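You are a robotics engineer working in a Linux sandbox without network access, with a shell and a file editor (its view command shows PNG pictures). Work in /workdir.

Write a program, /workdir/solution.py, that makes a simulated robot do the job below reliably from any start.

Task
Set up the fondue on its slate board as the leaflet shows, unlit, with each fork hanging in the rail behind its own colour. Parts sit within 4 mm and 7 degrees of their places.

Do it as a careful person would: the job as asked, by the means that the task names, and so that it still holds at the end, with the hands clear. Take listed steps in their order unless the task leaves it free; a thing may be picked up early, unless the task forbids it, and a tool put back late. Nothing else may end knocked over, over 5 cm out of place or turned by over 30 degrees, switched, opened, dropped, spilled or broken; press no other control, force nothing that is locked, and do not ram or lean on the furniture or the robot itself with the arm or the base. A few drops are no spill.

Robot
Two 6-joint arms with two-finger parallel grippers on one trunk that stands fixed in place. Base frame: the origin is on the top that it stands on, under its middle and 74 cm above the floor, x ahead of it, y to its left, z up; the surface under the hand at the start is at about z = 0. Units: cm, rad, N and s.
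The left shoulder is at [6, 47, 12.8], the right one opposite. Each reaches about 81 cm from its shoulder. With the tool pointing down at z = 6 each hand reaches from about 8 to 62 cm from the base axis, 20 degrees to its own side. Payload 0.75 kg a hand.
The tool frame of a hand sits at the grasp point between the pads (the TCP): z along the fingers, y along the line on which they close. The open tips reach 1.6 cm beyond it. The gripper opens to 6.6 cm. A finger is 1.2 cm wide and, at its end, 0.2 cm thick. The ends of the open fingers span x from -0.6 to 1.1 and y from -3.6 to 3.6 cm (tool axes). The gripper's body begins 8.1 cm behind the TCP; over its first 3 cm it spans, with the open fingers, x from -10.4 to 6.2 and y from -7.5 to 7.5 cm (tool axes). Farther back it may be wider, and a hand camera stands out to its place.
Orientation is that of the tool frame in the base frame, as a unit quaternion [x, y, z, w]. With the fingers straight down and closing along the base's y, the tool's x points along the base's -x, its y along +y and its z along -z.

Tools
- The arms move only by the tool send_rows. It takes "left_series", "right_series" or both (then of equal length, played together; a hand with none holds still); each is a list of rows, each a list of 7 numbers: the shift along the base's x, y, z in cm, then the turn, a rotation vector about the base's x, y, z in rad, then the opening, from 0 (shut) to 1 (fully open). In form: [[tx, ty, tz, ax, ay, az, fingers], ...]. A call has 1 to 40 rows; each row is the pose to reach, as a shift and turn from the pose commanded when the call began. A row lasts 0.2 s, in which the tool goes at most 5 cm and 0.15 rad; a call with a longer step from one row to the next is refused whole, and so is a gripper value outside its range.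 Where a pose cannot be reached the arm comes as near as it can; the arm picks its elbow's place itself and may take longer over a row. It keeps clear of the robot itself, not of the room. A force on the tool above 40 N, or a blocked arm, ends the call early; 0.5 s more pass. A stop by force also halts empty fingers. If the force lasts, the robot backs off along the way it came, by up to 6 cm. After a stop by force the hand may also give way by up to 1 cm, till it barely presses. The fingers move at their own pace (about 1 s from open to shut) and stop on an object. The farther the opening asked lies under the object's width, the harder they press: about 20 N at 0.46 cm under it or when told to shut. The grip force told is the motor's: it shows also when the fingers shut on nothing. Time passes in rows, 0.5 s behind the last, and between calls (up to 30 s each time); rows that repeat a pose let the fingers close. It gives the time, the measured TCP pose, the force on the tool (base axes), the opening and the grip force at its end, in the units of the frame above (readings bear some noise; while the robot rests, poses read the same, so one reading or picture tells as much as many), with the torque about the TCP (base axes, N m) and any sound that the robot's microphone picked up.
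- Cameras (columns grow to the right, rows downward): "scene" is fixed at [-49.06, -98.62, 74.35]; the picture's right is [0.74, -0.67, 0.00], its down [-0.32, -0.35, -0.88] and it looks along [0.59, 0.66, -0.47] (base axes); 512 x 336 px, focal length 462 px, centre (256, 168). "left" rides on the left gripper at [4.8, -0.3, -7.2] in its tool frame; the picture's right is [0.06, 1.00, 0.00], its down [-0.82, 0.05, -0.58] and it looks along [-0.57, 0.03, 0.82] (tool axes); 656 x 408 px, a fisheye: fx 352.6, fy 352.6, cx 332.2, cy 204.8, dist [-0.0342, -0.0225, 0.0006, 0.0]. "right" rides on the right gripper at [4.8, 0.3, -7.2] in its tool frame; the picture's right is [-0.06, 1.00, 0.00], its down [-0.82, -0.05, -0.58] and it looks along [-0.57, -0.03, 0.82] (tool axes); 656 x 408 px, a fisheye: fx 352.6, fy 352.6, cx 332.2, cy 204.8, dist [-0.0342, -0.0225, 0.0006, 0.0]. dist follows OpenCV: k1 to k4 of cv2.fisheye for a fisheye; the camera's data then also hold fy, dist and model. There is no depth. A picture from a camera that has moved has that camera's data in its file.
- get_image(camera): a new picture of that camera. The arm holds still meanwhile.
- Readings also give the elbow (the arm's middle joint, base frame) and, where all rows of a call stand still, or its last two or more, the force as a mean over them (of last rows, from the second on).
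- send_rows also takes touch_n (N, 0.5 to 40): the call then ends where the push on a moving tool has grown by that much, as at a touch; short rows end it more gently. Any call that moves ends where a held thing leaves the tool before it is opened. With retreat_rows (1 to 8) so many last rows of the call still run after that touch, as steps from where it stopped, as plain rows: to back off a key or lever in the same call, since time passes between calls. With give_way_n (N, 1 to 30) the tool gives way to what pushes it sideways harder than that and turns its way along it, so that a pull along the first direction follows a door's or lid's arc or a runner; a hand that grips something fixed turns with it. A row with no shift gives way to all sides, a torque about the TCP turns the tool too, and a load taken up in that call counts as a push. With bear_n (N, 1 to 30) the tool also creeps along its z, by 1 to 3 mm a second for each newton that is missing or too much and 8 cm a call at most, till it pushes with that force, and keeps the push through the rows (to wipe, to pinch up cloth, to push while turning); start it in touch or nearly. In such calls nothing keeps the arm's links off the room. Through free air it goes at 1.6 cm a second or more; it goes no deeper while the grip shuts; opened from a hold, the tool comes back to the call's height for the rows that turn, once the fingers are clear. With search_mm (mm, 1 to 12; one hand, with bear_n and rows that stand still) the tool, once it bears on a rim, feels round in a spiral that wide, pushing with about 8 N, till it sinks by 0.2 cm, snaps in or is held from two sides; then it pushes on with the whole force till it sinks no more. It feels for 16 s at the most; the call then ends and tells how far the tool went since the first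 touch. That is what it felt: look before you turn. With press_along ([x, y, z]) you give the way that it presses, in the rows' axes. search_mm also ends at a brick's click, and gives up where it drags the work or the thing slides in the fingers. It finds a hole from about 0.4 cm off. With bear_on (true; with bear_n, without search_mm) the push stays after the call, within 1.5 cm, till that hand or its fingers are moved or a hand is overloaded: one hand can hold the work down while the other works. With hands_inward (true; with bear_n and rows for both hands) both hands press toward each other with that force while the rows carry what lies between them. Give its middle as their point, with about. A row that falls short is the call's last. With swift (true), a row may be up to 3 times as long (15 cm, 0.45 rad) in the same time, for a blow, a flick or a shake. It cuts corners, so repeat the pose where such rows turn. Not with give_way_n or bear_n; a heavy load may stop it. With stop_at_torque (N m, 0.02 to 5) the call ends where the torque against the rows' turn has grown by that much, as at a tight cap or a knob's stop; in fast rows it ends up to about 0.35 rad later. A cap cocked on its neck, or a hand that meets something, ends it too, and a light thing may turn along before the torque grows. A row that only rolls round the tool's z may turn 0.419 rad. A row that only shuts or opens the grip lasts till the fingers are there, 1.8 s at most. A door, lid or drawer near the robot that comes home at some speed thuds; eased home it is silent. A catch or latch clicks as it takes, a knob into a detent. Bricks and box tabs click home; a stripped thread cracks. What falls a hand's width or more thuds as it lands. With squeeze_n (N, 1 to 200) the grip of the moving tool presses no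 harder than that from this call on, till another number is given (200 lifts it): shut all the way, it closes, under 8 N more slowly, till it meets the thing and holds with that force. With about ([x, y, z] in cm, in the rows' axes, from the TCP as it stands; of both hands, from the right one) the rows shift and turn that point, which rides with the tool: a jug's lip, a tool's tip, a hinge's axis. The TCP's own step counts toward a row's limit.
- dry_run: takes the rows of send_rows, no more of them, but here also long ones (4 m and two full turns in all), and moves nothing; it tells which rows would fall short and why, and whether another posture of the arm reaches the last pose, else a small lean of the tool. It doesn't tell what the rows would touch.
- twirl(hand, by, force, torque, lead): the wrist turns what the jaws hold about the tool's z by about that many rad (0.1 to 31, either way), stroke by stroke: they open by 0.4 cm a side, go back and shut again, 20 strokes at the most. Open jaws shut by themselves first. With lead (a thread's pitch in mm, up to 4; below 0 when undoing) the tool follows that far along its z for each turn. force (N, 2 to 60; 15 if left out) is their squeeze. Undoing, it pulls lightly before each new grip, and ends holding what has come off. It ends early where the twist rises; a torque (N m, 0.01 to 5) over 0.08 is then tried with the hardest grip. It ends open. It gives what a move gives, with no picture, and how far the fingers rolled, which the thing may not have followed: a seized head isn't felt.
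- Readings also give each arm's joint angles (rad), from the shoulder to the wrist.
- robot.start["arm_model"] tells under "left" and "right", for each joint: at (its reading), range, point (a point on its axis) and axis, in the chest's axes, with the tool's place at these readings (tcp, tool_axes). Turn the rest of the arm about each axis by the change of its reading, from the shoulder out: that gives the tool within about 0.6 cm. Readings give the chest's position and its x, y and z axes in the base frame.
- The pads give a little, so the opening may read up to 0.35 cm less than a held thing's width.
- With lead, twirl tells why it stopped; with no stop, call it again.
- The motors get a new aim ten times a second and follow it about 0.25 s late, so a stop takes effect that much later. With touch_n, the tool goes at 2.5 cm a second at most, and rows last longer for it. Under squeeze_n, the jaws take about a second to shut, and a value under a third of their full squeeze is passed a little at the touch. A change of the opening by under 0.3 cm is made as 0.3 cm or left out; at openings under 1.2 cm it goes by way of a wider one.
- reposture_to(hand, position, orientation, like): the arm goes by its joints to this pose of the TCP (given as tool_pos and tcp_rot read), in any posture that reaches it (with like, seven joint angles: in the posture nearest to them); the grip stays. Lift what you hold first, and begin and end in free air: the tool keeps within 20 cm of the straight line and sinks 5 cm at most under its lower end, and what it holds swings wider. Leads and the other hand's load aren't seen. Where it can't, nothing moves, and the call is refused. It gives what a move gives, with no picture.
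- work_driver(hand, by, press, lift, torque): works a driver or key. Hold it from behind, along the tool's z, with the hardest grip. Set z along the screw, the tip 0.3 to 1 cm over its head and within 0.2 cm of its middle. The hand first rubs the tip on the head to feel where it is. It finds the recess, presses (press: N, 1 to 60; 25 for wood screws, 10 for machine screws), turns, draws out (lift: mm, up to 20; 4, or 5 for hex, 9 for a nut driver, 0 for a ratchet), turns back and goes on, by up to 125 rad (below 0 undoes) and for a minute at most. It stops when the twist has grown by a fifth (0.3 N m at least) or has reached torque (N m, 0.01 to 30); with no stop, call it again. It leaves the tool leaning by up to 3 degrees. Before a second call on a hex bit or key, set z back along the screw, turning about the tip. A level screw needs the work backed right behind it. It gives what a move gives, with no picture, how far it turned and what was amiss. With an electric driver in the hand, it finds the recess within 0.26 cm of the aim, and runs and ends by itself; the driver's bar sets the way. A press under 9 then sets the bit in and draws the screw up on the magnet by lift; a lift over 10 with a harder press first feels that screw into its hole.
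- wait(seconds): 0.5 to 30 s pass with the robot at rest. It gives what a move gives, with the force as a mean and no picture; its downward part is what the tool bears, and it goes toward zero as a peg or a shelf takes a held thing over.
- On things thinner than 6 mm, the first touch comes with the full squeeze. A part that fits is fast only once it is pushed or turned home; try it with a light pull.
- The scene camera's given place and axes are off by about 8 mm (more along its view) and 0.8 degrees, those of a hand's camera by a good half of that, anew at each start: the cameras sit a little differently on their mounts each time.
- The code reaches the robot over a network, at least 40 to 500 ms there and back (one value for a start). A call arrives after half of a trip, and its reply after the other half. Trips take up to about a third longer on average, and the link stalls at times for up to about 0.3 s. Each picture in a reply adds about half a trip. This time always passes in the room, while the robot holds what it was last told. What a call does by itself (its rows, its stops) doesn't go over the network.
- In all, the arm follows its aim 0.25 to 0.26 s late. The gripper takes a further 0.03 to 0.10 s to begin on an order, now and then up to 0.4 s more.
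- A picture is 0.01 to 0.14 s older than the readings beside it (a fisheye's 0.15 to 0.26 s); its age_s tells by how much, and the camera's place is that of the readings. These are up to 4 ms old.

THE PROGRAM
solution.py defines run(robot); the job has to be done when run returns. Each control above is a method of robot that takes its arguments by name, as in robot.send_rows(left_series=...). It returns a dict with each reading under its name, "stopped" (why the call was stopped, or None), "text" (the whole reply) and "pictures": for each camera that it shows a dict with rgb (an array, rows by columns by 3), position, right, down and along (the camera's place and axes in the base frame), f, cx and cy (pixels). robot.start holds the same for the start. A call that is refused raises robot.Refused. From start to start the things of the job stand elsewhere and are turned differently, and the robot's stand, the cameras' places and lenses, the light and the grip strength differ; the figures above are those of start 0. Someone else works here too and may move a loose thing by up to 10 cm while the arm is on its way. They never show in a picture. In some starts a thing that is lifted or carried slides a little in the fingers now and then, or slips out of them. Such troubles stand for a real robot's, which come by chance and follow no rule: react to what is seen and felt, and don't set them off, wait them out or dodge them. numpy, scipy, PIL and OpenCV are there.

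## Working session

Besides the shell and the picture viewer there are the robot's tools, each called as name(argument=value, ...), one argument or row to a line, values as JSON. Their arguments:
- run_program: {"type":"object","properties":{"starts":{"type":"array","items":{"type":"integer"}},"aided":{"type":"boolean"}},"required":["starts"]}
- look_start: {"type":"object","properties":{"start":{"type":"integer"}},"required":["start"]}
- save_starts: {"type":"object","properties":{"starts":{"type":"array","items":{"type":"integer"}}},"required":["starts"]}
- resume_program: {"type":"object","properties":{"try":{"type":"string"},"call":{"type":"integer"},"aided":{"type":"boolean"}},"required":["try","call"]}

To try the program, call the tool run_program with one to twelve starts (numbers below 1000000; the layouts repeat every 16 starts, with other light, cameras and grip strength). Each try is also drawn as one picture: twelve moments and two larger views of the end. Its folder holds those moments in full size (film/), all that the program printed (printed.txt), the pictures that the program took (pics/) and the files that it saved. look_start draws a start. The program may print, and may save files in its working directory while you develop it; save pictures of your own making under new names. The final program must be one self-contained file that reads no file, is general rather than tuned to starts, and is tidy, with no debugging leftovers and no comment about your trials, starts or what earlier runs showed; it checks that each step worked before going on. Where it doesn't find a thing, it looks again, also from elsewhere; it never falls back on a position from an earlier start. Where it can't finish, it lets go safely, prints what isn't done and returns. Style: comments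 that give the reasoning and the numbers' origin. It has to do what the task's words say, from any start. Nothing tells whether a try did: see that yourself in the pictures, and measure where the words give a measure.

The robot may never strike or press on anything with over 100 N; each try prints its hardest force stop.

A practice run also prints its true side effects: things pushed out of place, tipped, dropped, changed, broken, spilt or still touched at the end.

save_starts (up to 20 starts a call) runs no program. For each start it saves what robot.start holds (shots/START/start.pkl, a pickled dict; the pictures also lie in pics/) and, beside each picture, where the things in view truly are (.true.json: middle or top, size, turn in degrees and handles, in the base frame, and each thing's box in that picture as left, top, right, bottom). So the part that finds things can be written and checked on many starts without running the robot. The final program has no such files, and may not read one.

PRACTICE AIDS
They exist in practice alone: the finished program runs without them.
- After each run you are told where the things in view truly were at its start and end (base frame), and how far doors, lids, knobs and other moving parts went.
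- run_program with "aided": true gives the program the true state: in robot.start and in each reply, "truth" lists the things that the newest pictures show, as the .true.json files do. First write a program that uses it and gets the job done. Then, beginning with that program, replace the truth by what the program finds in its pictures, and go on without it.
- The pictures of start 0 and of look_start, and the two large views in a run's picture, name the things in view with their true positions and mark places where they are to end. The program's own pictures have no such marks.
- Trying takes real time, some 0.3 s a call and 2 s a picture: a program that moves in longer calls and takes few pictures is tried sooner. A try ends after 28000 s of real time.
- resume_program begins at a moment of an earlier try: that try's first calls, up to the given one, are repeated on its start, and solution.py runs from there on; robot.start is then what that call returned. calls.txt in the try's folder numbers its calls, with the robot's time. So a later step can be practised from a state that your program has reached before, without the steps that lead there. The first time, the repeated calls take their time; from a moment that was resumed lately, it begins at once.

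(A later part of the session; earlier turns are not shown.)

View /workdir/tmp/a.png

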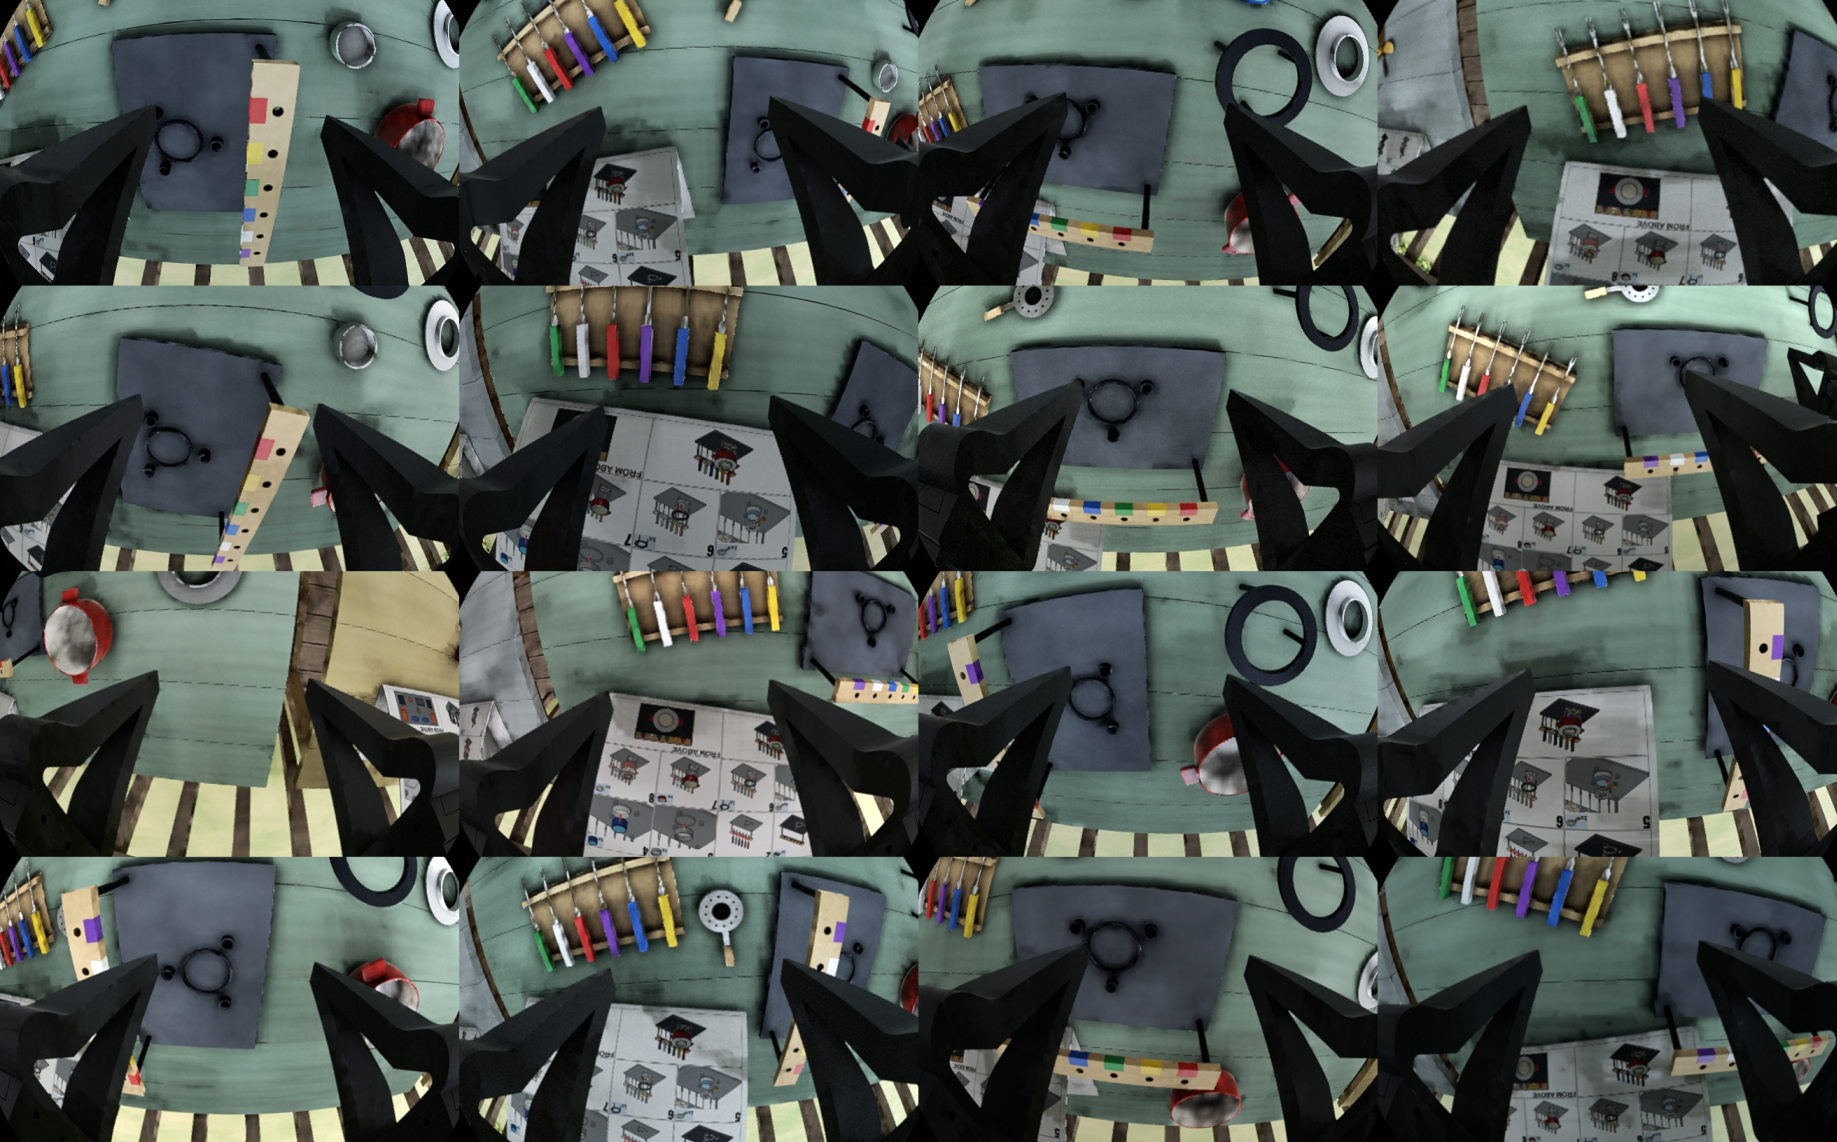

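```bash
cd /workdir && ls -la . src dev runs && cat src/10_geometry.py
```

```text
.:
total 44
drwxr-xr-x  9 agent agent 4096 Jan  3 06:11 .
drwxr-xr-x 22 root  root  4096 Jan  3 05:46 ..
drwxr-xr-x  2 agent agent 4096 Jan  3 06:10 dev
drwxr-xr-x  2 agent agent 4096 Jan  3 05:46 pics
drwxr-xr-x 11 agent agent 4096 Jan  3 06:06 runs
drwxr-xr-x 18 agent agent 4096 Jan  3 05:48 shots
-rw-r--r--  1 agent agent 3971 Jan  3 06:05 solution.py
drwxr-xr-x  2 agent agent 4096 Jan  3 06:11 src
drwxr-xr-x  3 agent agent 4096 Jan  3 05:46 start0
-rw-r--r--  1 agent agent  723 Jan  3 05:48 tab.py
drwxr-xr-x  2 agent agent 4096 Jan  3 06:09 tmp

dev:
total 76
drwxr-xr-x 2 agent agent 4096 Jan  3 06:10 .
drwxr-xr-x 9 agent agent 4096 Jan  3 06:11 ..
-rw-r--r-- 1 agent agent 1325 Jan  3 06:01 ba.py
-rw-r--r-- 1 agent agent 1910 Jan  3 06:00 ba2.py
-rw-r--r-- 1 agent agent 1514 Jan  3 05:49 base0.py
-rw-r--r-- 1 agent agent 1292 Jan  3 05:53 cam.py
-rw-r--r-- 1 agent agent 1686 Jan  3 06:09 fing.py
-rw-r--r-- 1 agent agent 2237 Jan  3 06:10 fing2.py
-rw-r--r-- 1 agent agent 7524 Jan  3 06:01 fit.py
-rw-r--r-- 1 agent agent  816 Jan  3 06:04 fr.py
-rw-r--r-- 1 agent agent  487 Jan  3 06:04 fr2.py
-rw-r--r-- 1 agent agent  740 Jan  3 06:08 fr3.py
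-rw-r--r-- 1 agent agent 1353 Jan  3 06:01 kf.py
-rw-r--r-- 1 agent agent 2071 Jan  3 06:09 kf2.py
-rw-r--r-- 1 agent agent 2874 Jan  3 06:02 kin.py
-rw-r--r-- 1 agent agent  932 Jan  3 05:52 mont.py
-rw-r--r-- 1 agent agent  706 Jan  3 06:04 plot.py
-rw-r--r-- 1 agent agent  672 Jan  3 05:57 pnp.py

runs:
total 44
drwxr-xr-x 11 agent agent 4096 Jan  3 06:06 .
drwxr-xr-x  9 agent agent 4096 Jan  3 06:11 ..
drwxr-xr-x  3 agent agent 4096 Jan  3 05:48 002_start1
drwxr-xr-x  4 agent agent 4096 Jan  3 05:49 003_start7
drwxr-xr-x  4 agent agent 4096 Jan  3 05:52 004_start7
drwxr-xr-x  4 agent agent 4096 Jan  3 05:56 005_start0
drwxr-xr-x  4 agent agent 4096 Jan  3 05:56 005_start14
drwxr-xr-x  4 agent agent 4096 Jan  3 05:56 005_start3
drwxr-xr-x  4 agent agent 4096 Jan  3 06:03 006_start0
drwxr-xr-x  4 agent agent 4096 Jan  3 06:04 006_start3
drwxr-xr-x  4 agent agent 4096 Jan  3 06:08 007_start3

src:
total 48
drwxr-xr-x 2 agent agent 4096 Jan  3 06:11 .
drwxr-xr-x 9 agent agent 4096 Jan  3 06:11 ..
-rw-r--r-- 1 agent agent 8151 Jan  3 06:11 10_geometry.py
-rw-r--r-- 1 agent agent 9438 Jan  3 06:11 20_vision.py
-rw-r--r-- 1 agent agent 7412 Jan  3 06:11 30_shapes.py
-rw-r--r-- 1 agent agent 8533 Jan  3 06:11 40_arm.py
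"""Set up the fondue on its slate board, in the order that the leaflet shows.

The leaflet's steps: the six forks into the rail, the burner holder into the ring, the fuel tin
into the holder, the flame regulator onto the tin (handle to the front), the stand into the three
sockets, the pot onto the stand (lugs along the rail), the splash guard onto the pot.

The seats leave about 1 mm of play, while the arms' readings are off by degrees. So the program
first calibrates both arms on the board, then finds every part by fitting its outline to pictures,
measures it once more in the hand, and steers it home in small steps against the joints' friction.

Units are cm and rad. A pose is a 4 x 4 matrix. "World" is the base frame with the table at z = 0.
"""
import itertools

import cv2
import numpy as np
from scipy.optimize import least_squares
from scipy.spatial.transform import Rotation

PI = np.pi
UP = np.array([0.0, 0.0, 1.0])


class Trouble(Exception):
    """A step did not work; the caller looks again and tries anew."""


# ---------------------------------------------------------------------------------------------
# Poses
# ---------------------------------------------------------------------------------------------

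def unit(v):
    v = np.asarray(v, float)
    return v / (np.linalg.norm(v, axis=-1, keepdims=True) + 1e-12)


def wrap(angle, period=2 * PI):
    return (angle + period / 2) % period - period / 2


def shift(x=0.0, y=0.0, z=0.0):
    """A pure translation; arrays give a stack of poses."""
    pose = np.zeros(np.broadcast(x, y, z).shape + (4, 4)) + np.eye(4)
    pose[..., 0, 3], pose[..., 1, 3], pose[..., 2, 3] = x, y, z
    return pose


def turn(axis, angle):
    """A turn about the axis "x", "y" or "z"; an array of angles gives a stack of poses."""
    i, j = {"x": (1, 2), "y": (2, 0), "z": (0, 1)}[axis]
    pose = np.zeros(np.shape(angle) + (4, 4)) + np.eye(4)
    pose[..., i, i] = pose[..., j, j] = np.cos(angle)
    pose[..., j, i] = np.sin(angle)
    pose[..., i, j] = -np.sin(angle)
    return pose


def to_pose(step):
    """The pose of a rotation vector and a shift (six numbers, or a stack of them)."""
    step = np.array(step, float)
    pose = shift(step[..., 3], step[..., 4], step[..., 5])
    pose[..., :3, :3] = Rotation.from_rotvec(step[..., :3]).as_matrix()
    return pose


def to_step(pose):
    return np.concatenate([Rotation.from_matrix(pose[..., :3, :3]).as_rotvec(), pose[..., :3, 3]], -1)


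def inv(pose):
    return np.linalg.inv(pose)


def apply(pose, points):
    """Points (n x 3) carried by a pose, or by each of a stack of poses."""
    return np.asarray(points, float) @ np.swapaxes(pose[..., :3, :3], -1, -2) + pose[..., None, :3, 3]


def point(pose, p):
    return pose[..., :3, :3] @ np.asarray(p, float) + pose[..., :3, 3]


def heading(pose):
    return np.arctan2(pose[..., 1, 0], pose[..., 0, 0])


def lean(pose):
    return np.arccos(np.clip(pose[..., 2, 2], -1, 1))


def upright(pose):
    return shift(*pose[:3, 3]) @ turn("z", heading(pose))


def grid(*axes):
    return np.stack(np.meshgrid(*axes, indexing="ij"), -1).reshape(-1, len(axes))


def span(half, step):
    """Evenly spaced values from -half to half that include 0."""
    n = int(half / step + 0.5)
    return np.arange(-n, n + 1) * step


def aimed(azimuth, tilt):
    """A tool that points down, leaning by tilt toward azimuth; it closes across that direction
    and has its camera on the rear (lower) side."""
    return turn("z", azimuth) @ turn("y", PI - np.asarray(tilt))


# ---------------------------------------------------------------------------------------------
# Kinematics. The lengths are those between the joint axes of robot.start["arm_model"].
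# ---------------------------------------------------------------------------------------------

UPPER_ARM, FOREARM, HAND = 30.585, 30.0, 19.97
ELBOW_CRANK = 0.196  # the elbow sits this far ahead of the shoulder's reading

# The model's ranges less a reserve for fine corrections. The elbow is also kept 0.25 rad from
# straight and the wrist 0.2 rad, where small steps of the tool would ask for large ones of a joint.
JOINT_LOW = np.array([-2.9, -1.7, ELBOW_CRANK + 0.25, -2.9, 0.2, -2.9])
JOINT_HIGH = np.array([2.9, 1.16, 3.0, 2.9, 2.1, 2.9])


class Chain:
    """One arm's joints. The left arm mirrors the right in the sense of its three rolling joints."""

    def __init__(self, shoulder, sense, zero):
        self.shoulder, self.sense, self.zero = shoulder, sense, zero

    def frames(self, q):
        """Poses at the elbow, the wrist and the TCP, for one set of readings or a stack."""
        q = np.moveaxis(q + self.zero, -1, 0)
        elbow = (shift(*self.shoulder) @ turn("z", self.sense * q[0]) @ turn("y", q[1] + ELBOW_CRANK)
                 @ shift(z=UPPER_ARM))
        wrist = elbow @ turn("y", q[2] - ELBOW_CRANK) @ shift(z=FOREARM)
        tool = (wrist @ turn("z", self.sense * q[3]) @ turn("y", q[4]) @ turn("z", self.sense * q[5])
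                @ shift(z=HAND))
        return elbow, wrist, tool

    def tool(self, q):
        return self.frames(q)[2]

    def joints(self, pose):
        """The readings that give a pose, elbow up; out of reach the elbow comes out straight."""
        x, y, z = np.moveaxis(point(pose, (0, 0, -HAND)) - self.shoulder, -1, 0)
        pan = np.arctan2(y, x)
        cos = np.clip((x * x + y * y + z * z - UPPER_ARM ** 2 - FOREARM ** 2) / (2 * UPPER_ARM * FOREARM), -1, 1)
        bend = np.arccos(cos)
        lift = np.arctan2(np.hypot(x, y), z) - np.arctan2(FOREARM * np.sin(bend), UPPER_ARM + FOREARM * cos)
        m = turn("y", -lift - bend) @ turn("z", -pan) @ pose
        q = [self.sense * pan, lift - ELBOW_CRANK, bend + ELBOW_CRANK,
             self.sense * np.arctan2(m[..., 1, 2], m[..., 0, 2]), lean(m),
             self.sense * np.arctan2(m[..., 2, 1], -m[..., 2, 0])]
        return np.stack(q, -1) - self.zero


def joint_room(q):
    """How far the tightest joint is from its limit; below 0 the posture is out of bounds."""
    return np.minimum(q - JOINT_LOW, JOINT_HIGH - q).min(-1)


# ---------------------------------------------------------------------------------------------
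# Solids, for keeping clear. Moving things are sets of balls: rows of x, y, z, radius.
# ---------------------------------------------------------------------------------------------

class Solid:
    """A box between two corners, or (with inner and outer radius) a tube about the z axis."""

    def __init__(self, low, high, radii=None, pose=np.eye(4)):
        self.low, self.high, self.radii, self.pose = np.array(low, float), np.array(high, float), radii, pose

    def at(self, pose):
        return Solid(self.low, self.high, self.radii, pose @ self.pose)

    def distance(self, points):
        p = (points - self.pose[:3, 3]) @ self.pose[:3, :3]
        out = np.maximum(self.low - p, p - self.high)
        if self.radii:
            r = np.hypot(p[..., 0], p[..., 1])
            out = np.stack([np.maximum(self.radii[0] - r, r - self.radii[1]), out[..., 2]], -1)
        return np.linalg.norm(np.maximum(out, 0), axis=-1) + np.minimum(out.max(-1), 0)


def tube(outer, bottom, top, inner=-99.0, x=0.0, y=0.0):
    return Solid((0, 0, bottom), (0, 0, top), (inner, outer), shift(x, y))


def carry(pose, balls):
    centres = apply(pose, balls[:, :3])
    return np.concatenate([centres, np.broadcast_to(balls[:, 3:], centres.shape[:-1] + (1,))], -1)


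def ring_of_balls(radius, z, size, count=12):
    a = np.arange(count) * 2 * PI / count
    return np.c_[radius * np.cos(a), radius * np.sin(a), np.full(count, z), np.full(count, size)]


def gap(balls, solids):
    """The least distance between a set of balls (or each set of a stack) and the solids."""
    least = np.full(balls.shape[:-2], 99.0)
    for solid in solids:
        least = np.minimum(least, (solid.distance(balls[..., :3]) - balls[..., 3]).min(-1))
    return least


def gap_between(balls, others):
    apart = np.linalg.norm(balls[..., :, None, :3] - others[..., None, :, :3], axis=-1)
    return (apart - balls[..., :, None, 3] - others[..., None, :, 3]).min((-1, -2))
```

```bash
cd /workdir && cat src/20_vision.py src/30_shapes.py
```

```text
# ---------------------------------------------------------------------------------------------
# Pictures, and fitting outlines to them
#
# An outline is an array with one row per sample: its place (3), its direction (3), the contrast
# expected across it (3) and a weight. Seen from the eye, the thing lies to the left of the
# direction. A contrast is a difference of log colours, inside less outside, so exposure and
# colour cast drop out; all zeros stand for "any edge", as on steel, which mirrors the room.
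# ---------------------------------------------------------------------------------------------

BLACK_LEVEL = 12.0  # added before taking logs, so that grain in the dark does not count as edges
LENS_RIM = 350      # px from the centre; beyond it the fisheye's corners are black


class View:
    """A hand camera's picture, with the pose that it was taken from."""

    def __init__(self, picture, arm):
        self.rgb = picture["rgb"].astype(np.float32)
        self.focal = np.array([picture["f"], picture["fy"]])
        self.centre = np.array([picture["cx"], picture["cy"]])
        self.dist = picture["dist"]
        self.arm, self.q, self.opening = arm, arm.q, arm.opening
        self.other_arm = arm.other.balls(arm.other.q, loaded=False)
        self.place(arm.camera(self.q))

    def place(self, pose):
        """Set the camera's pose, and note for each pixel how far it sees before a hand is in the way."""
        self.pose, self.eye = pose, pose[:3, 3]
        self.free = np.zeros(self.rgb.shape[:2], np.float32)
        cv2.circle(self.free, tuple(int(c) for c in self.centre), LENS_RIM, 999.0, -1)
        balls = carry(inv(pose), self.other_arm)
        ranges = np.linalg.norm(balls[:, :3], axis=1)
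        for i in np.argsort(-ranges):
            if balls[i, 2] > 0:
                u, v = self.lens(balls[i, :3])
                cv2.circle(self.free, (int(u), int(v)), int(self.focal[0] * balls[i, 3] / ranges[i]), ranges[i], -1)
        for side in (1, -1):
            corners = apply(inv(self.arm.mount), (FINGER_HULL + (0, self.opening / 2, 0)) * (1, side, 1))
            between = np.linspace(corners[:, None], corners[None], 5).reshape(-1, 3)
            hull = cv2.convexHull(self.lens(between).astype(np.int32))
            cv2.fillPoly(self.free, [hull], 0.0)
            cv2.polylines(self.free, [hull], True, 0.0, 9)

    def bulge(self, angle):
        a = angle * angle
        return 1 + a * (self.dist[0] + a * (self.dist[1] + a * (self.dist[2] + a * self.dist[3])))

    def lens(self, p):
        """Pixels of points in the camera's frame (OpenCV's fisheye model)."""
        r = np.hypot(p[..., 0], p[..., 1]) + 1e-12
        angle = np.minimum(np.arctan2(r, p[..., 2]), 1.5)
        return self.centre + self.focal * p[..., :2] * (angle * self.bulge(angle) / r)[..., None]

    def pixels(self, points):
        return self.lens((points - self.eye) @ self.pose[:3, :3])

    def sees(self, points, pixels=None, border=3):
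        pixels = self.pixels(points) if pixels is None else pixels
        limit = np.array(self.free.shape[::-1]) - 1 - border
        u, v = np.moveaxis(np.clip(pixels, 0, limit).astype(int), -1, 0)
        inside = ((pixels > border) & (pixels < limit)).all(-1)
        return inside & (self.free[v, u] > np.linalg.norm(points - self.eye, axis=-1))

    def colours(self, points):
        """Log colours at a two-dimensional array of points, and which of them are in sight."""
        pixels = self.pixels(points).astype(np.float32)
        rgb = cv2.remap(self.rgb, pixels[..., 0], pixels[..., 1], cv2.INTER_LINEAR, borderMode=cv2.BORDER_REPLICATE)
        return np.log(rgb + BLACK_LEVEL), self.sees(points, pixels)

    def trace(self, outline, pose):
        """An outline's pixels, outward normals and visibility, at a pose or a stack of poses."""
        points = apply(pose, outline[:, :3])
        pixels = self.pixels(points)
        along = unit(self.pixels(apply(pose, outline[:, :3] + 0.01 * outline[:, 3:6])) - pixels)
        return pixels, along[..., ::-1] * (-1, 1), self.sees(points, pixels)

    def edges_near(self, pixels, normals, contrast, reach):
        """The four best edges along each normal: their offsets (px) and strengths (0 to 1)."""
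        steps = span(reach + 2, 0.5)
        profile = 0
        for aside in (-0.8, 0.0, 0.8):
            at = pixels[:, None] + normals[:, None] * steps[:, None] + aside * normals[:, None, ::-1] * (1, -1)
            at = at.astype(np.float32)
            profile = profile + cv2.remap(self.rgb, at[..., 0], at[..., 1], cv2.INTER_LINEAR,
                                          borderMode=cv2.BORDER_REPLICATE) / 3
        profile = cv2.GaussianBlur(profile, (5, 1), 0.9)
        # Dividing by the local level works like a log, but does not pull the edge to its dark side.
        drop = (profile[:, :-4] - profile[:, 4:]) / (cv2.blur(profile, (21, 1))[:, 2:-2] + BLACK_LEVEL)
        reply = edge_reply(drop, contrast[:, None])
        a, b, c = reply[:, :-2], reply[:, 1:-1], reply[:, 2:]
        peaks = np.where((b > a) & (b >= c), b, 0)
        offsets = steps[3:-3] + 0.5 * np.clip((a - c) / (2 * (a - 2 * b + c) - 1e-9), -0.5, 0.5)
        best = np.argsort(-peaks, 1)[:, :4]
        peaks = np.take_along_axis(peaks, best, 1)
        return np.take_along_axis(offsets, best, 1), peaks ** 2 / (peaks ** 2 + 1)


def edge_reply(drop, contrast):
    """How well a drop of log colour matches the expected contrast; 1 is a faint but sure edge."""
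    size = np.linalg.norm(contrast, axis=-1)
    whole = np.linalg.norm(drop, axis=-1) + 1e-6
    matching = np.maximum((drop * unit(contrast)).sum(-1), 0) ** 2 / whole
    return np.where(size > 0, matching / np.clip(0.3 * size, 0.05, 0.35), whole / 0.25)


def slopes(log_colours, blur):
    """Both gradients of a picture, scaled so that a sharp step gives its own height."""
    soft = cv2.GaussianBlur(log_colours, (0, 0), blur)
    return np.stack([cv2.Sobel(soft, -1, 1, 0), cv2.Sobel(soft, -1, 0, 1)], -2) * np.float32(2.5 * blur / 8)


def best_of(shape, poses, views, blur=2.0):
    """Of a stack of poses, the one whose outline lies best on the pictures' edges.
    The poses must be so much alike that the same edges face the eye."""
    score = np.zeros(len(poses))
    for view in views:
        outline = shape(point(inv(poses[len(poses) // 2]), view.eye))
        outline = outline[::1 + len(outline) // 130]
        field = slopes(np.log(view.rgb + BLACK_LEVEL), blur)
        for i in range(0, len(poses), 1000):
            pixels, normals, seen = view.trace(outline, poses[i:i + 1000])
            u, v = np.moveaxis((pixels * seen[..., None] + 0.5).astype(int), -1, 0)
            reply = edge_reply(-(field[v, u] * normals[..., None]).sum(-2), outline[:, 6:9])
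            score[i:i + 1000] += np.where(seen, np.tanh(reply / 2), 0.25) @ outline[:, 9]
    return poses[np.argmax(score)]


class Fit:
    """Fits a shape's pose to pictures, starting from a guess.

    The doubt gives the guess's standard deviations: three turns and three shifts, in the shape's
    own axes. Every sample weighs the edges near it by their distance, ever more strictly, so
    hidden stretches and stray edges drop out. Results: pose, count (samples in sight), match
    (the share of them that lie on an edge) and information (inverse covariance from the pictures).
    """

    STAGES = ((8, 4.0, 2.0), (5, 2.0, 1.0), (3, 1.0, 0.7))  # reach, first and last tolerance (px)

    def __init__(self, shape, guess, views, doubt, start=None, stages=STAGES):
        self.pose = guess if start is None else start
        self.count, self.match, self.information = 0, 0.0, np.zeros((6, 6))
        prior = np.diag(1 / np.square(doubt))
        for reach, first, last in stages:
            rows = [r for r in (self.measure(shape, view, reach) for view in views) if r]
            if not rows:
                self.count, self.match = 0, 0.0
                return
            slope, offsets, strength, weight = (np.concatenate(column) for column in zip(*rows))
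            so_far, step = to_step(inv(guess) @ self.pose), np.zeros(6)
            for tolerance in np.geomspace(first, last, 8):
                share = strength * np.exp(-0.5 * ((offsets - (slope @ step)[:, None]) / tolerance) ** 2)
                share /= share.sum(1, keepdims=True) + 0.15
                # Neighbouring samples err alike, so about four of them count as one.
                trust = weight / (4 * tolerance ** 2)
                self.information = (slope.T * share.sum(1) * trust) @ slope
                step = np.linalg.solve(self.information + prior,
                                       slope.T @ ((share * offsets).sum(1) * trust) - prior @ so_far)
            self.pose = self.pose @ to_pose(step)
            self.count, self.match = len(share), np.average(share.sum(1) > 0.4, weights=weight)

    def measure(self, shape, view, reach):
        outline = shape(point(inv(self.pose), view.eye))
        pixels, normals, seen = view.trace(outline, self.pose)
        if seen.sum() < 4:
            return None
        outline, pixels, normals = outline[seen], pixels[seen], normals[seen]
        nudged = view.pixels(apply(self.pose @ to_pose(np.eye(6) * 1e-5), outline[:, :3]))
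        slope = ((nudged - pixels) * normals).sum(-1).T / 1e-5
        return (slope, *view.edges_near(pixels, normals, outline[:, 6:9], reach), outline[:, 9])


# ---------------------------------------------------------------------------------------------
# The shapes. Sizes and colours are measured from calibrated close-up pictures of the set.
# A shape is a function that gives the outline seen from an eye (a point in the thing's frame).
# ---------------------------------------------------------------------------------------------

PAINT = {name: np.log(np.array(rgb) + BLACK_LEVEL) for name, rgb in dict(
    table=(115, 150, 130), slate=(72, 78, 98), black=(12, 13, 17), wood=(215, 185, 140),
    steel=(175, 178, 185), gel=(135, 210, 255), red=(205, 60, 65), yellow=(230, 205, 70),
    green=(65, 160, 85), blue=(55, 105, 210), white=(235, 238, 245), purple=(140, 70, 200)).items()}
ANY = np.zeros(3)
DARK = -np.ones(3)


def against(inside, outside):
    return PAINT[inside] - PAINT[outside]


def tint(log_colour):
    return log_colour - log_colour.mean(-1, keepdims=True)


def line(a, b, count, contrast, weight=1.0):
    a, b = np.array(a, float), np.array(b, float)
    places = a + (b - a) * (np.arange(count)[:, None] + 0.5) / count
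    return np.hstack([places, np.tile([*unit(b - a), *contrast, weight], (count, 1))])


def arc(radius, z, count, contrast, x=0.0, y=0.0, start=0.0, end=2 * PI, weight=1.0):
    a = start + (end - start) * (np.arange(count) + 0.5) / count
    rows = np.tile([x, y, z, 0.0, 0.0, 0.0, *contrast, weight], (count, 1))
    rows[:, [0, 1, 3, 4]] += np.stack([radius * np.cos(a), radius * np.sin(a), -np.sin(a), np.cos(a)], 1)
    return rows


def grazing(eye, radius, x=0.0, y=0.0):
    """The two bearings at which sight lines graze an upright cylinder."""
    toward = np.arctan2(eye[1] - y, eye[0] - x)
    half = np.arccos(min(radius / (np.hypot(eye[0] - x, eye[1] - y) + 1e-9), 1.0))
    return toward - half, toward + half


def drum_ends(eye, radius, bottom, top, count, contrast, x=0.0, y=0.0):
    """An upright cylinder's near foot and far top."""
    a, b = grazing(eye, radius, x, y)
    near = int(round(count * (b - a) / (2 * PI)))
    return np.vstack([arc(radius, bottom, near, contrast, x, y, a, b),
                      arc(radius, top, count - near, contrast, x, y, b, a + 2 * PI)])


def drum_sides(eye, radius, bottom, top, count, contrast, x=0.0, y=0.0):
    a, b = grazing(eye, radius, x, y)
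    left, right = ((x + radius * np.cos(c), y + radius * np.sin(c)) for c in (a, b))
    return np.vstack([line((*right, bottom), (*right, top), count, contrast, b - a > 1),
                      line((*left, top), (*left, bottom), count, contrast, b - a > 1)])


def crossing(outline, eye, z, x=0.0, y=0.0):
    """How far from (x, y) each sample's sight line passes through the height z."""
    p = outline[:, :3]
    p = p + (eye - p) * ((z - p[:, 2]) / (eye[2] - p[:, 2] + 1e-9))[:, None]
    return np.hypot(p[:, 0] - x, p[:, 1] - y)


def bore(eye, radius, bottom, top, count, contrast, x=0.0, y=0.0):
    """The edge of what shows through a round opening."""
    upper, lower = (arc(radius, z, count, contrast, x, y) for z in (top, bottom))
    return np.vstack([upper[crossing(upper, eye, bottom, x, y) < radius],
                      lower[crossing(lower, eye, top, x, y) < radius]])


def behind_box(outline, eye, low, high):
    p = outline[:, :3]
    a, b = ((np.array(corner) - p) / (eye - p + 1e-9) for corner in (low, high))
    return np.maximum(np.minimum(a, b).max(1), 0) < np.minimum(np.maximum(a, b).min(1), 1)


def join(pieces):
    outline = np.vstack(pieces)
    return outline[outline[:, 9] > 0]


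# One finger, in the tool's frame, with y counted from its gripping face.
FINGER_EDGE = np.array([(-1.13, 0.21, -2.03), (-0.14, 0.0, 1.56), (0.92, -0.02, 1.5), (1.53, 1.28, -1.47)])
FINGER_HULL = np.array([(0.92, 0, 1.5), (-0.14, 0, 1.56), (-2.1, 0.4, -5.5), (-2.2, 0.5, -8), (2.8, 1.3, -5),
                        (2.9, 1, -7), (2.3, 4.2, -4.7), (2.3, 4.2, -8), (-2, 4, -8)])


def fingers_shape(opening):
    pieces = []
    for side in (1, -1):
        corners = ((FINGER_EDGE + (0, opening / 2, 0)) * (1, side, 1))[::-side]
        pieces += [line(a, b, n, DARK) for a, b, n in zip(corners, corners[1:], (14, 6, 14))]
    return lambda eye: join(pieces)


# The board's frame: its middle on the table, x along the rail, y toward the rail.
SLATE_TOP = 1.4
BURNER_Y = -2.2
RAIL_FRONT, RAIL_BACK, RAIL_END, RAIL_UNDERSIDE, RAIL_TOP = 6.28, 9.73, 13.85, 11.37, 12.6
HOLE_Y = 8.4
COLOURS = ("red", "yellow", "green", "blue", "white", "purple")  # the rail's marks along x
HOLE_X = dict(zip(COLOURS, np.arange(-10.0, 11.0, 4.0)))
LEGS = [(5.2 * np.cos(a), 5.2 * np.sin(a)) for a in np.radians([90, 210, 330])]  # and their sockets


def board_shape(eye):
    pieces = []
    corners = np.array([(-14.5, -10), (14.5, -10), (14.5, 10), (-14.5, 10)])
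    for a, b in zip(corners, np.roll(corners, -1, 0)):
        out = unit((b - a)[::-1] * (1, -1))
        facing = (eye[:2] - a) @ out
        if facing < 0:  # the far edges are rounded off by 0.6 mm
            pieces.append(line((*a - 0.06 * out, SLATE_TOP), (*b - 0.06 * out, SLATE_TOP), 24, against("slate", "table")))
        elif facing > 0.25 * eye[2]:
            pieces.append(line((*a, SLATE_TOP), (*b, SLATE_TOP), 24, 0.5 * against("slate", "black")))
    iron = against("black", "slate")
    pieces += [drum_ends(eye, 3.42, SLATE_TOP, 1.87, 32, iron, y=BURNER_Y),
               bore(eye, 2.99, SLATE_TOP, 1.87, 32, -iron, y=BURNER_Y)]
    pieces += [drum_ends(eye, 0.82, SLATE_TOP, 2.49, 12, iron, x, y + BURNER_Y) for x, y in LEGS]
    pieces += [drum_sides(eye, 0.44, 2.0, 11.0, 10, iron, x, 8.0) for x in (-12.8, 12.8)]
    below = join(pieces)
    return join([below[~behind_box(below, eye, (-14.2, 6.0, 11.2), (14.2, 10.0, 12.8))], rail_shape(eye)])


def rail_shape(eye):
    front, back, end, top = RAIL_FRONT, RAIL_BACK, RAIL_END, RAIL_TOP
    toward = unit(eye - (0, front, top))
    from_above, from_front = toward[2] > 0.15, toward[1] < -0.2
    wood = against("wood", "table")
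    pieces = [line((end, back, top), (-end, back, top), 24, wood, from_above and eye[1] < back),
              line((end, front, top), (end, back, top), 4, wood, from_above and eye[0] < end),
              line((-end, back, top), (-end, front, top), 4, wood, from_above and eye[0] > -end)]
    for colour, x in HOLE_X.items():
        mark, a, b, rear = against(colour, "wood"), x + 1.09, x - 1.09, front + 1.215
        pieces += [arc(0.39, top, 8, against("black", "wood"), x, HOLE_Y, weight=from_above),
                   line((a, front, top), (a, rear, top), 3, mark, from_above),
                   line((a, rear, top), (b, rear, top), 4, mark, from_above),
                   line((b, rear, top), (b, front, top), 3, mark, from_above),
                   line((a, front, RAIL_UNDERSIDE), (a, front, top), 2, mark, from_front),
                   line((b, front, top), (b, front, RAIL_UNDERSIDE), 2, mark, from_front)]
    z = RAIL_UNDERSIDE if eye[1] < front else top
    pieces += [line((x - 0.8, front, z), (x + 0.8, front, z), 3, (0.5, 0.1, -0.25)) for x in span(12, 4)]
    return join(pieces)


BOARD_SOLIDS = [Solid((-14.5, -10, 0), (14.5, 10, SLATE_TOP)),
                Solid((-RAIL_END, RAIL_FRONT, RAIL_UNDERSIDE), (RAIL_END, RAIL_BACK, RAIL_TOP)),
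                tube(0.45, 0, 12, x=-12.8, y=8.0), tube(0.45, 0, 12, x=12.8, y=8.0),
                *(tube(0.8, 0, 2.5, x=x, y=y + BURNER_Y) for x, y in LEGS)]
```

```bash
cd /workdir && cat src/40_arm.py; cat dev/mont.py; cat tab.py
```

```text
# ---------------------------------------------------------------------------------------------
# An arm: its calibration, its bulk, and how it is moved
# ---------------------------------------------------------------------------------------------

FULL_OPENING = 6.6
ROW_SHIFT, ROW_TURN = 4.0, 0.13  # per row; send_rows allows 5 cm and 0.15 rad
ROWS_PER_CALL = 20               # keeps a call's whole turn under half a circle

# The hand as balls in the tool's frame (a finger's y counts from its gripping face), from the
# task's figures and side views of the gripper: slide, camera, motor, bracket and wrist.
FINGER_BALLS = np.array([(0.1, 0.2, 1.3, 0.27), (0.7, 0.2, 1.3, 0.27), (0.0, 0.4, 0.5, 0.5), (0.75, 0.4, 0.5, 0.5),
                         (-0.1, 0.7, -0.8, 0.8), (0.8, 0.7, -0.8, 0.8), (0.3, 1.1, -2.6, 1.5), (0.3, 2.2, -5.2, 2.5)])
PALM_BALLS = np.array([(0.3, -5.2, -8.8, 2.7), (0.3, -1.8, -8.8, 2.7), (0.3, 1.8, -8.8, 2.7), (0.3, 5.2, -8.8, 2.7),
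                       (5.0, 0, -7.9, 1.7), (-1.5, 0, -12, 3.6), (1.0, 0, -16, 3.8), (0, 0, -20, 3.8),
                       (-5.5, 0, -12.5, 2.5), (-8.6, 0, -11.5, 3.0)])


def hand_balls(opening):
    finger = FINGER_BALLS + (0, opening / 2, 0, 0)
    return np.vstack([finger, finger * (1, -1, 1, 1), PALM_BALLS])


class Arm:
    # What is calibrated, with its expected size: six joint zeros (the wrist's make up the "2 to 6
    # degrees"), the shoulder's place, and the camera's turn and shift on its mount.
    ERROR_SIZES = np.array([0.025, 0.01, 0.01, 0.07, 0.05, 0.05, 0.7, 0.7, 0.2] + [0.006] * 3 + [0.6] * 3)

    def __init__(self, robot, side):
        start = robot.start
        self.robot, self.side, self.other = robot, side, None
        shoulder = np.add(start["arm_model"][side]["point"][1], start["chest position"])
        self.as_read = Chain(shoulder, 1 if side == "right" else -1, np.zeros(6))
        self.read(start)
        self.command = self.reading
        self.grip = 1.0
        self.load, self.hold = None, None  # the thing in the hand, and its pose in the tool's frame
        picture, camera = start["pictures"][side], np.eye(4)
        camera[:3] = np.stack([picture[key] for key in ("right", "down", "along", "position")], 1)
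        self.given_mount = to_pose(to_step(inv(self.reading) @ camera))
        self.set_errors(np.zeros(15))

    def set_errors(self, errors):
        self.errors = errors
        self.chain = Chain(self.as_read.shoulder + errors[6:9], self.as_read.sense, errors[:6])
        self.mount = self.given_mount @ to_pose(errors[9:])

    def read(self, reply):
        self.reading = shift(*reply[self.side + "_tool_pos"])
        self.reading[:3, :3] = Rotation.from_quat(reply[self.side + "_tcp_rot"]).as_matrix()
        self.q = self.as_read.joints(self.reading)  # finer than the joints' own 1.5 mrad steps
        self.opening = reply[self.side + "_grip_width"]
        self.force = np.array(reply[self.side + "_wrist_force"])

    @property
    def tool(self):
        """Where the tool truly is."""
        return self.chain.tool(self.q)

    @property
    def aim(self):
        """Where it would be if the joints had no friction."""
        return self.chain.tool(self.as_read.joints(self.command))

    def camera(self, q):
        return self.chain.tool(q) @ self.mount

    def bearing(self, place):
        return np.arctan2(place[1] - self.chain.shoulder[1], place[0] - self.chain.shoulder[0])

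    def balls(self, q, opening=None, loaded=True):
        """The arm's bulk: the hand's balls, then five for the forearm, four for the upper arm, and the load's."""
        elbow, wrist, tool = self.chain.frames(q)
        sets = [carry(tool, hand_balls(self.opening if opening is None else opening)),
                carry(wrist, np.array([(0, 0, -d, 3.6) for d in (6, 12, 18, 24, 30)])),
                carry(elbow, np.array([(-2, 0, -d, 4.5) for d in (6, 13, 20, 27)]))]
        if loaded and self.load:
            sets.append(carry(tool @ self.hold, self.load.balls))
        return np.concatenate(sets, -2)

    def send(self, commands):
        """Play commanded poses, one a row. Returns whether the call ran to its end."""
        for i in range(0, len(commands), ROWS_PER_CALL):
            batch = np.array(commands[i:i + ROWS_PER_CALL])
            rows = np.c_[batch[:, :3, 3] - self.command[:3, 3], to_step(batch @ inv(self.command))[:, :3],
                         np.full(len(batch), self.grip)]
            try:
                reply = self.robot.send_rows(**{self.side + "_series": rows.tolist()})
            except self.robot.Refused as refusal:
                raise Trouble(f"a move was refused: {refusal}")
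            self.read(reply)
            self.other.read(reply)
            self.command = batch[-1]
            lag = to_step(inv(self.reading) @ self.command)
            # Friction and load explain up to 3 cm and 0.1 rad. Beyond that, or after a stop, the
            # robot has set its command back to about where the tool is.
            if (reply["stopped"] or "short" in reply["text"]
                    or np.linalg.norm(lag[3:]) > 3.5 or np.linalg.norm(lag[:3]) > 0.15):
                self.command = self.reading
                return False
        return True

    def follow(self, path, pace=1.0, rest=1):
        """Go along a finely spaced path of joint readings, easing in and out."""
        poses = np.concatenate([self.command[None], self.as_read.tool(path)])
        steps = to_step(inv(poses[:-1]) @ poses[1:])
        cost = np.maximum(np.linalg.norm(steps[:, 3:], axis=1) / ROW_SHIFT, np.linalg.norm(steps[:, :3], axis=1) / ROW_TURN)
        done = np.r_[0, np.cumsum(cost + 1e-9)] / pace
        count = int(np.ceil(done[-1]))
        speeds = np.r_[0.35, 0.7, np.ones(count - 2), 0.7, 0.35] if count > 1 else np.ones(1)
        where = np.interp(np.cumsum(speeds) / speeds.sum() * done[-1], done, np.arange(len(done)))
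        index = np.minimum(where.astype(int), len(steps) - 1)
        rows = list(poses[index] @ to_pose(steps[index] * (where - index)[:, None]))
        return self.send(rows + rows[-1:] * rest)

    def straight(self, start, end):
        """Joint readings along the straight way between two true poses."""
        step = to_step(inv(start) @ end)
        count = 2 + int(max(np.linalg.norm(step[3:]), np.linalg.norm(step[:3]) * 20))
        return self.chain.joints(start @ to_pose(np.linspace(0, 1, count)[:, None] * step))

    def steer(self, aim, pace=0.4, rest=0):
        """Set a new aim, going there on a straight line."""
        path = self.straight(self.aim, aim)
        if joint_room(path[-1]) < min(-0.12, joint_room(path[0])) or np.abs(np.diff(path, axis=0)).max() > 1:
            raise Trouble(f"the {self.side} arm is at the end of its reach")
        return self.follow(path, pace, rest)

    def nudge(self, offset, pace=0.4, rest=0):
        return self.steer(shift(*offset) @ self.aim, pace, rest)

    def miss(self, goal, frame):
        """The turn and shift (world axes) that would bring a frame riding on the tool to its goal."""
        now = self.tool @ frame
        return to_step(goal @ inv(now))[:3], goal[:3, 3] - now[:3, 3]

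    def correct(self, frame, twist, offset):
        """Add a turn about that frame's origin and a shift to the aim."""
        pivot = (self.aim @ frame)[:3, 3]
        return self.steer(to_pose([*twist, *pivot + offset]) @ shift(*-pivot) @ self.aim)

    def settle(self, goal, frame, across=0.06, height=0.2, angle=0.015, tries=12):
        """Bring a frame on the tool to its goal. The joints stick up to 1 cm short of their aim, so
        what is missing is added to the aim until the readings agree. Returns whether they do."""
        for _ in range(tries):
            twist, offset = self.miss(goal, frame)
            turned, level = np.linalg.norm(twist) < angle, abs(offset[2]) < height
            if turned and level and np.linalg.norm(offset[:2]) < across:
                return True
            if not self.correct(frame, twist * (0.0 if turned else 0.7), offset * (0.85, 0.85, 0.3 if level else 0.8)):
                break
        return False

    def set_opening(self, width):
        """The fingers need about a second for their whole way, and may begin 0.5 s late."""
        self.grip = float(np.clip(width / FULL_OPENING, 0, 1))
        self.send([self.command] * (2 + int(abs(width - self.opening) * 0.7)))

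    def picture(self):
        return View(self.robot.get_image(camera=self.side)["pictures"][self.side], self)


import pickle,numpy as np,cv2,sys
def mont(ims,n=3,out='tmp/a.png',scale=1):
    ims=list(ims)
    H=max(i.shape[0] for i in ims);W=max(i.shape[1] for i in ims)
    ims=[np.pad(i,((0,H-i.shape[0]),(0,W-i.shape[1]),(0,0))) for i in ims]
    while len(ims)%n: ims.append(ims[0]*0)
    g=np.vstack([np.hstack(ims[i:i+n]) for i in range(0,len(ims),n)])
    if scale!=1: g=cv2.resize(g,None,fx=scale,fy=scale,interpolation=cv2.INTER_CUBIC if scale>1 else cv2.INTER_AREA)
    cv2.imwrite(out,g[...,::-1])
def lab(im,t):
    im=np.ascontiguousarray(im).copy(); cv2.putText(im,t,(5,18),0,0.6,(255,255,0),2); return im
if __name__=='__main__':
    L=pickle.load(open(sys.argv[1]+'/log.pkl','rb'))
    idx=eval(sys.argv[2])
    mont([lab(L[i]['pic']['rgb'],f"{i} {L[i]['tag']}") for i in idx if i<len(L)],int(sys.argv[3]) if len(sys.argv)>3 else 3,sys.argv[4] if len(sys.argv)>4 else 'tmp/a.png',float(sys.argv[5]) if len(sys.argv)>5 else 1)
import json,pickle,glob
for s in range(16):
    th={}
    for c in ['scene','left','right']:
        for t in json.load(open(f'shots/{s}/pics/000_{c}.true.json'))['things']:
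            th[(t['name'],tuple(t['centre']))]=t
    d=pickle.load(open(f'shots/{s}/start.pkl','rb'))
    print('---',s,d['left_tool_pos'],d['right_tool_pos'],d['pictures']['scene']['position'], d['chest position'])
    forks=[]
    for (n,c),t in sorted(th.items()):
        if n=='fondue fork': forks.append((c[:2],t['yaw'])); continue
        print('  ',n[:12],c,t['size'],t['yaw'],t['tilt'],{k:v for k,v in t.items() if k not in('name','centre','size','yaw','tilt','foot_top_z','box')} or '')
    print('   forks',forks[0],forks[-1],len(forks))
```

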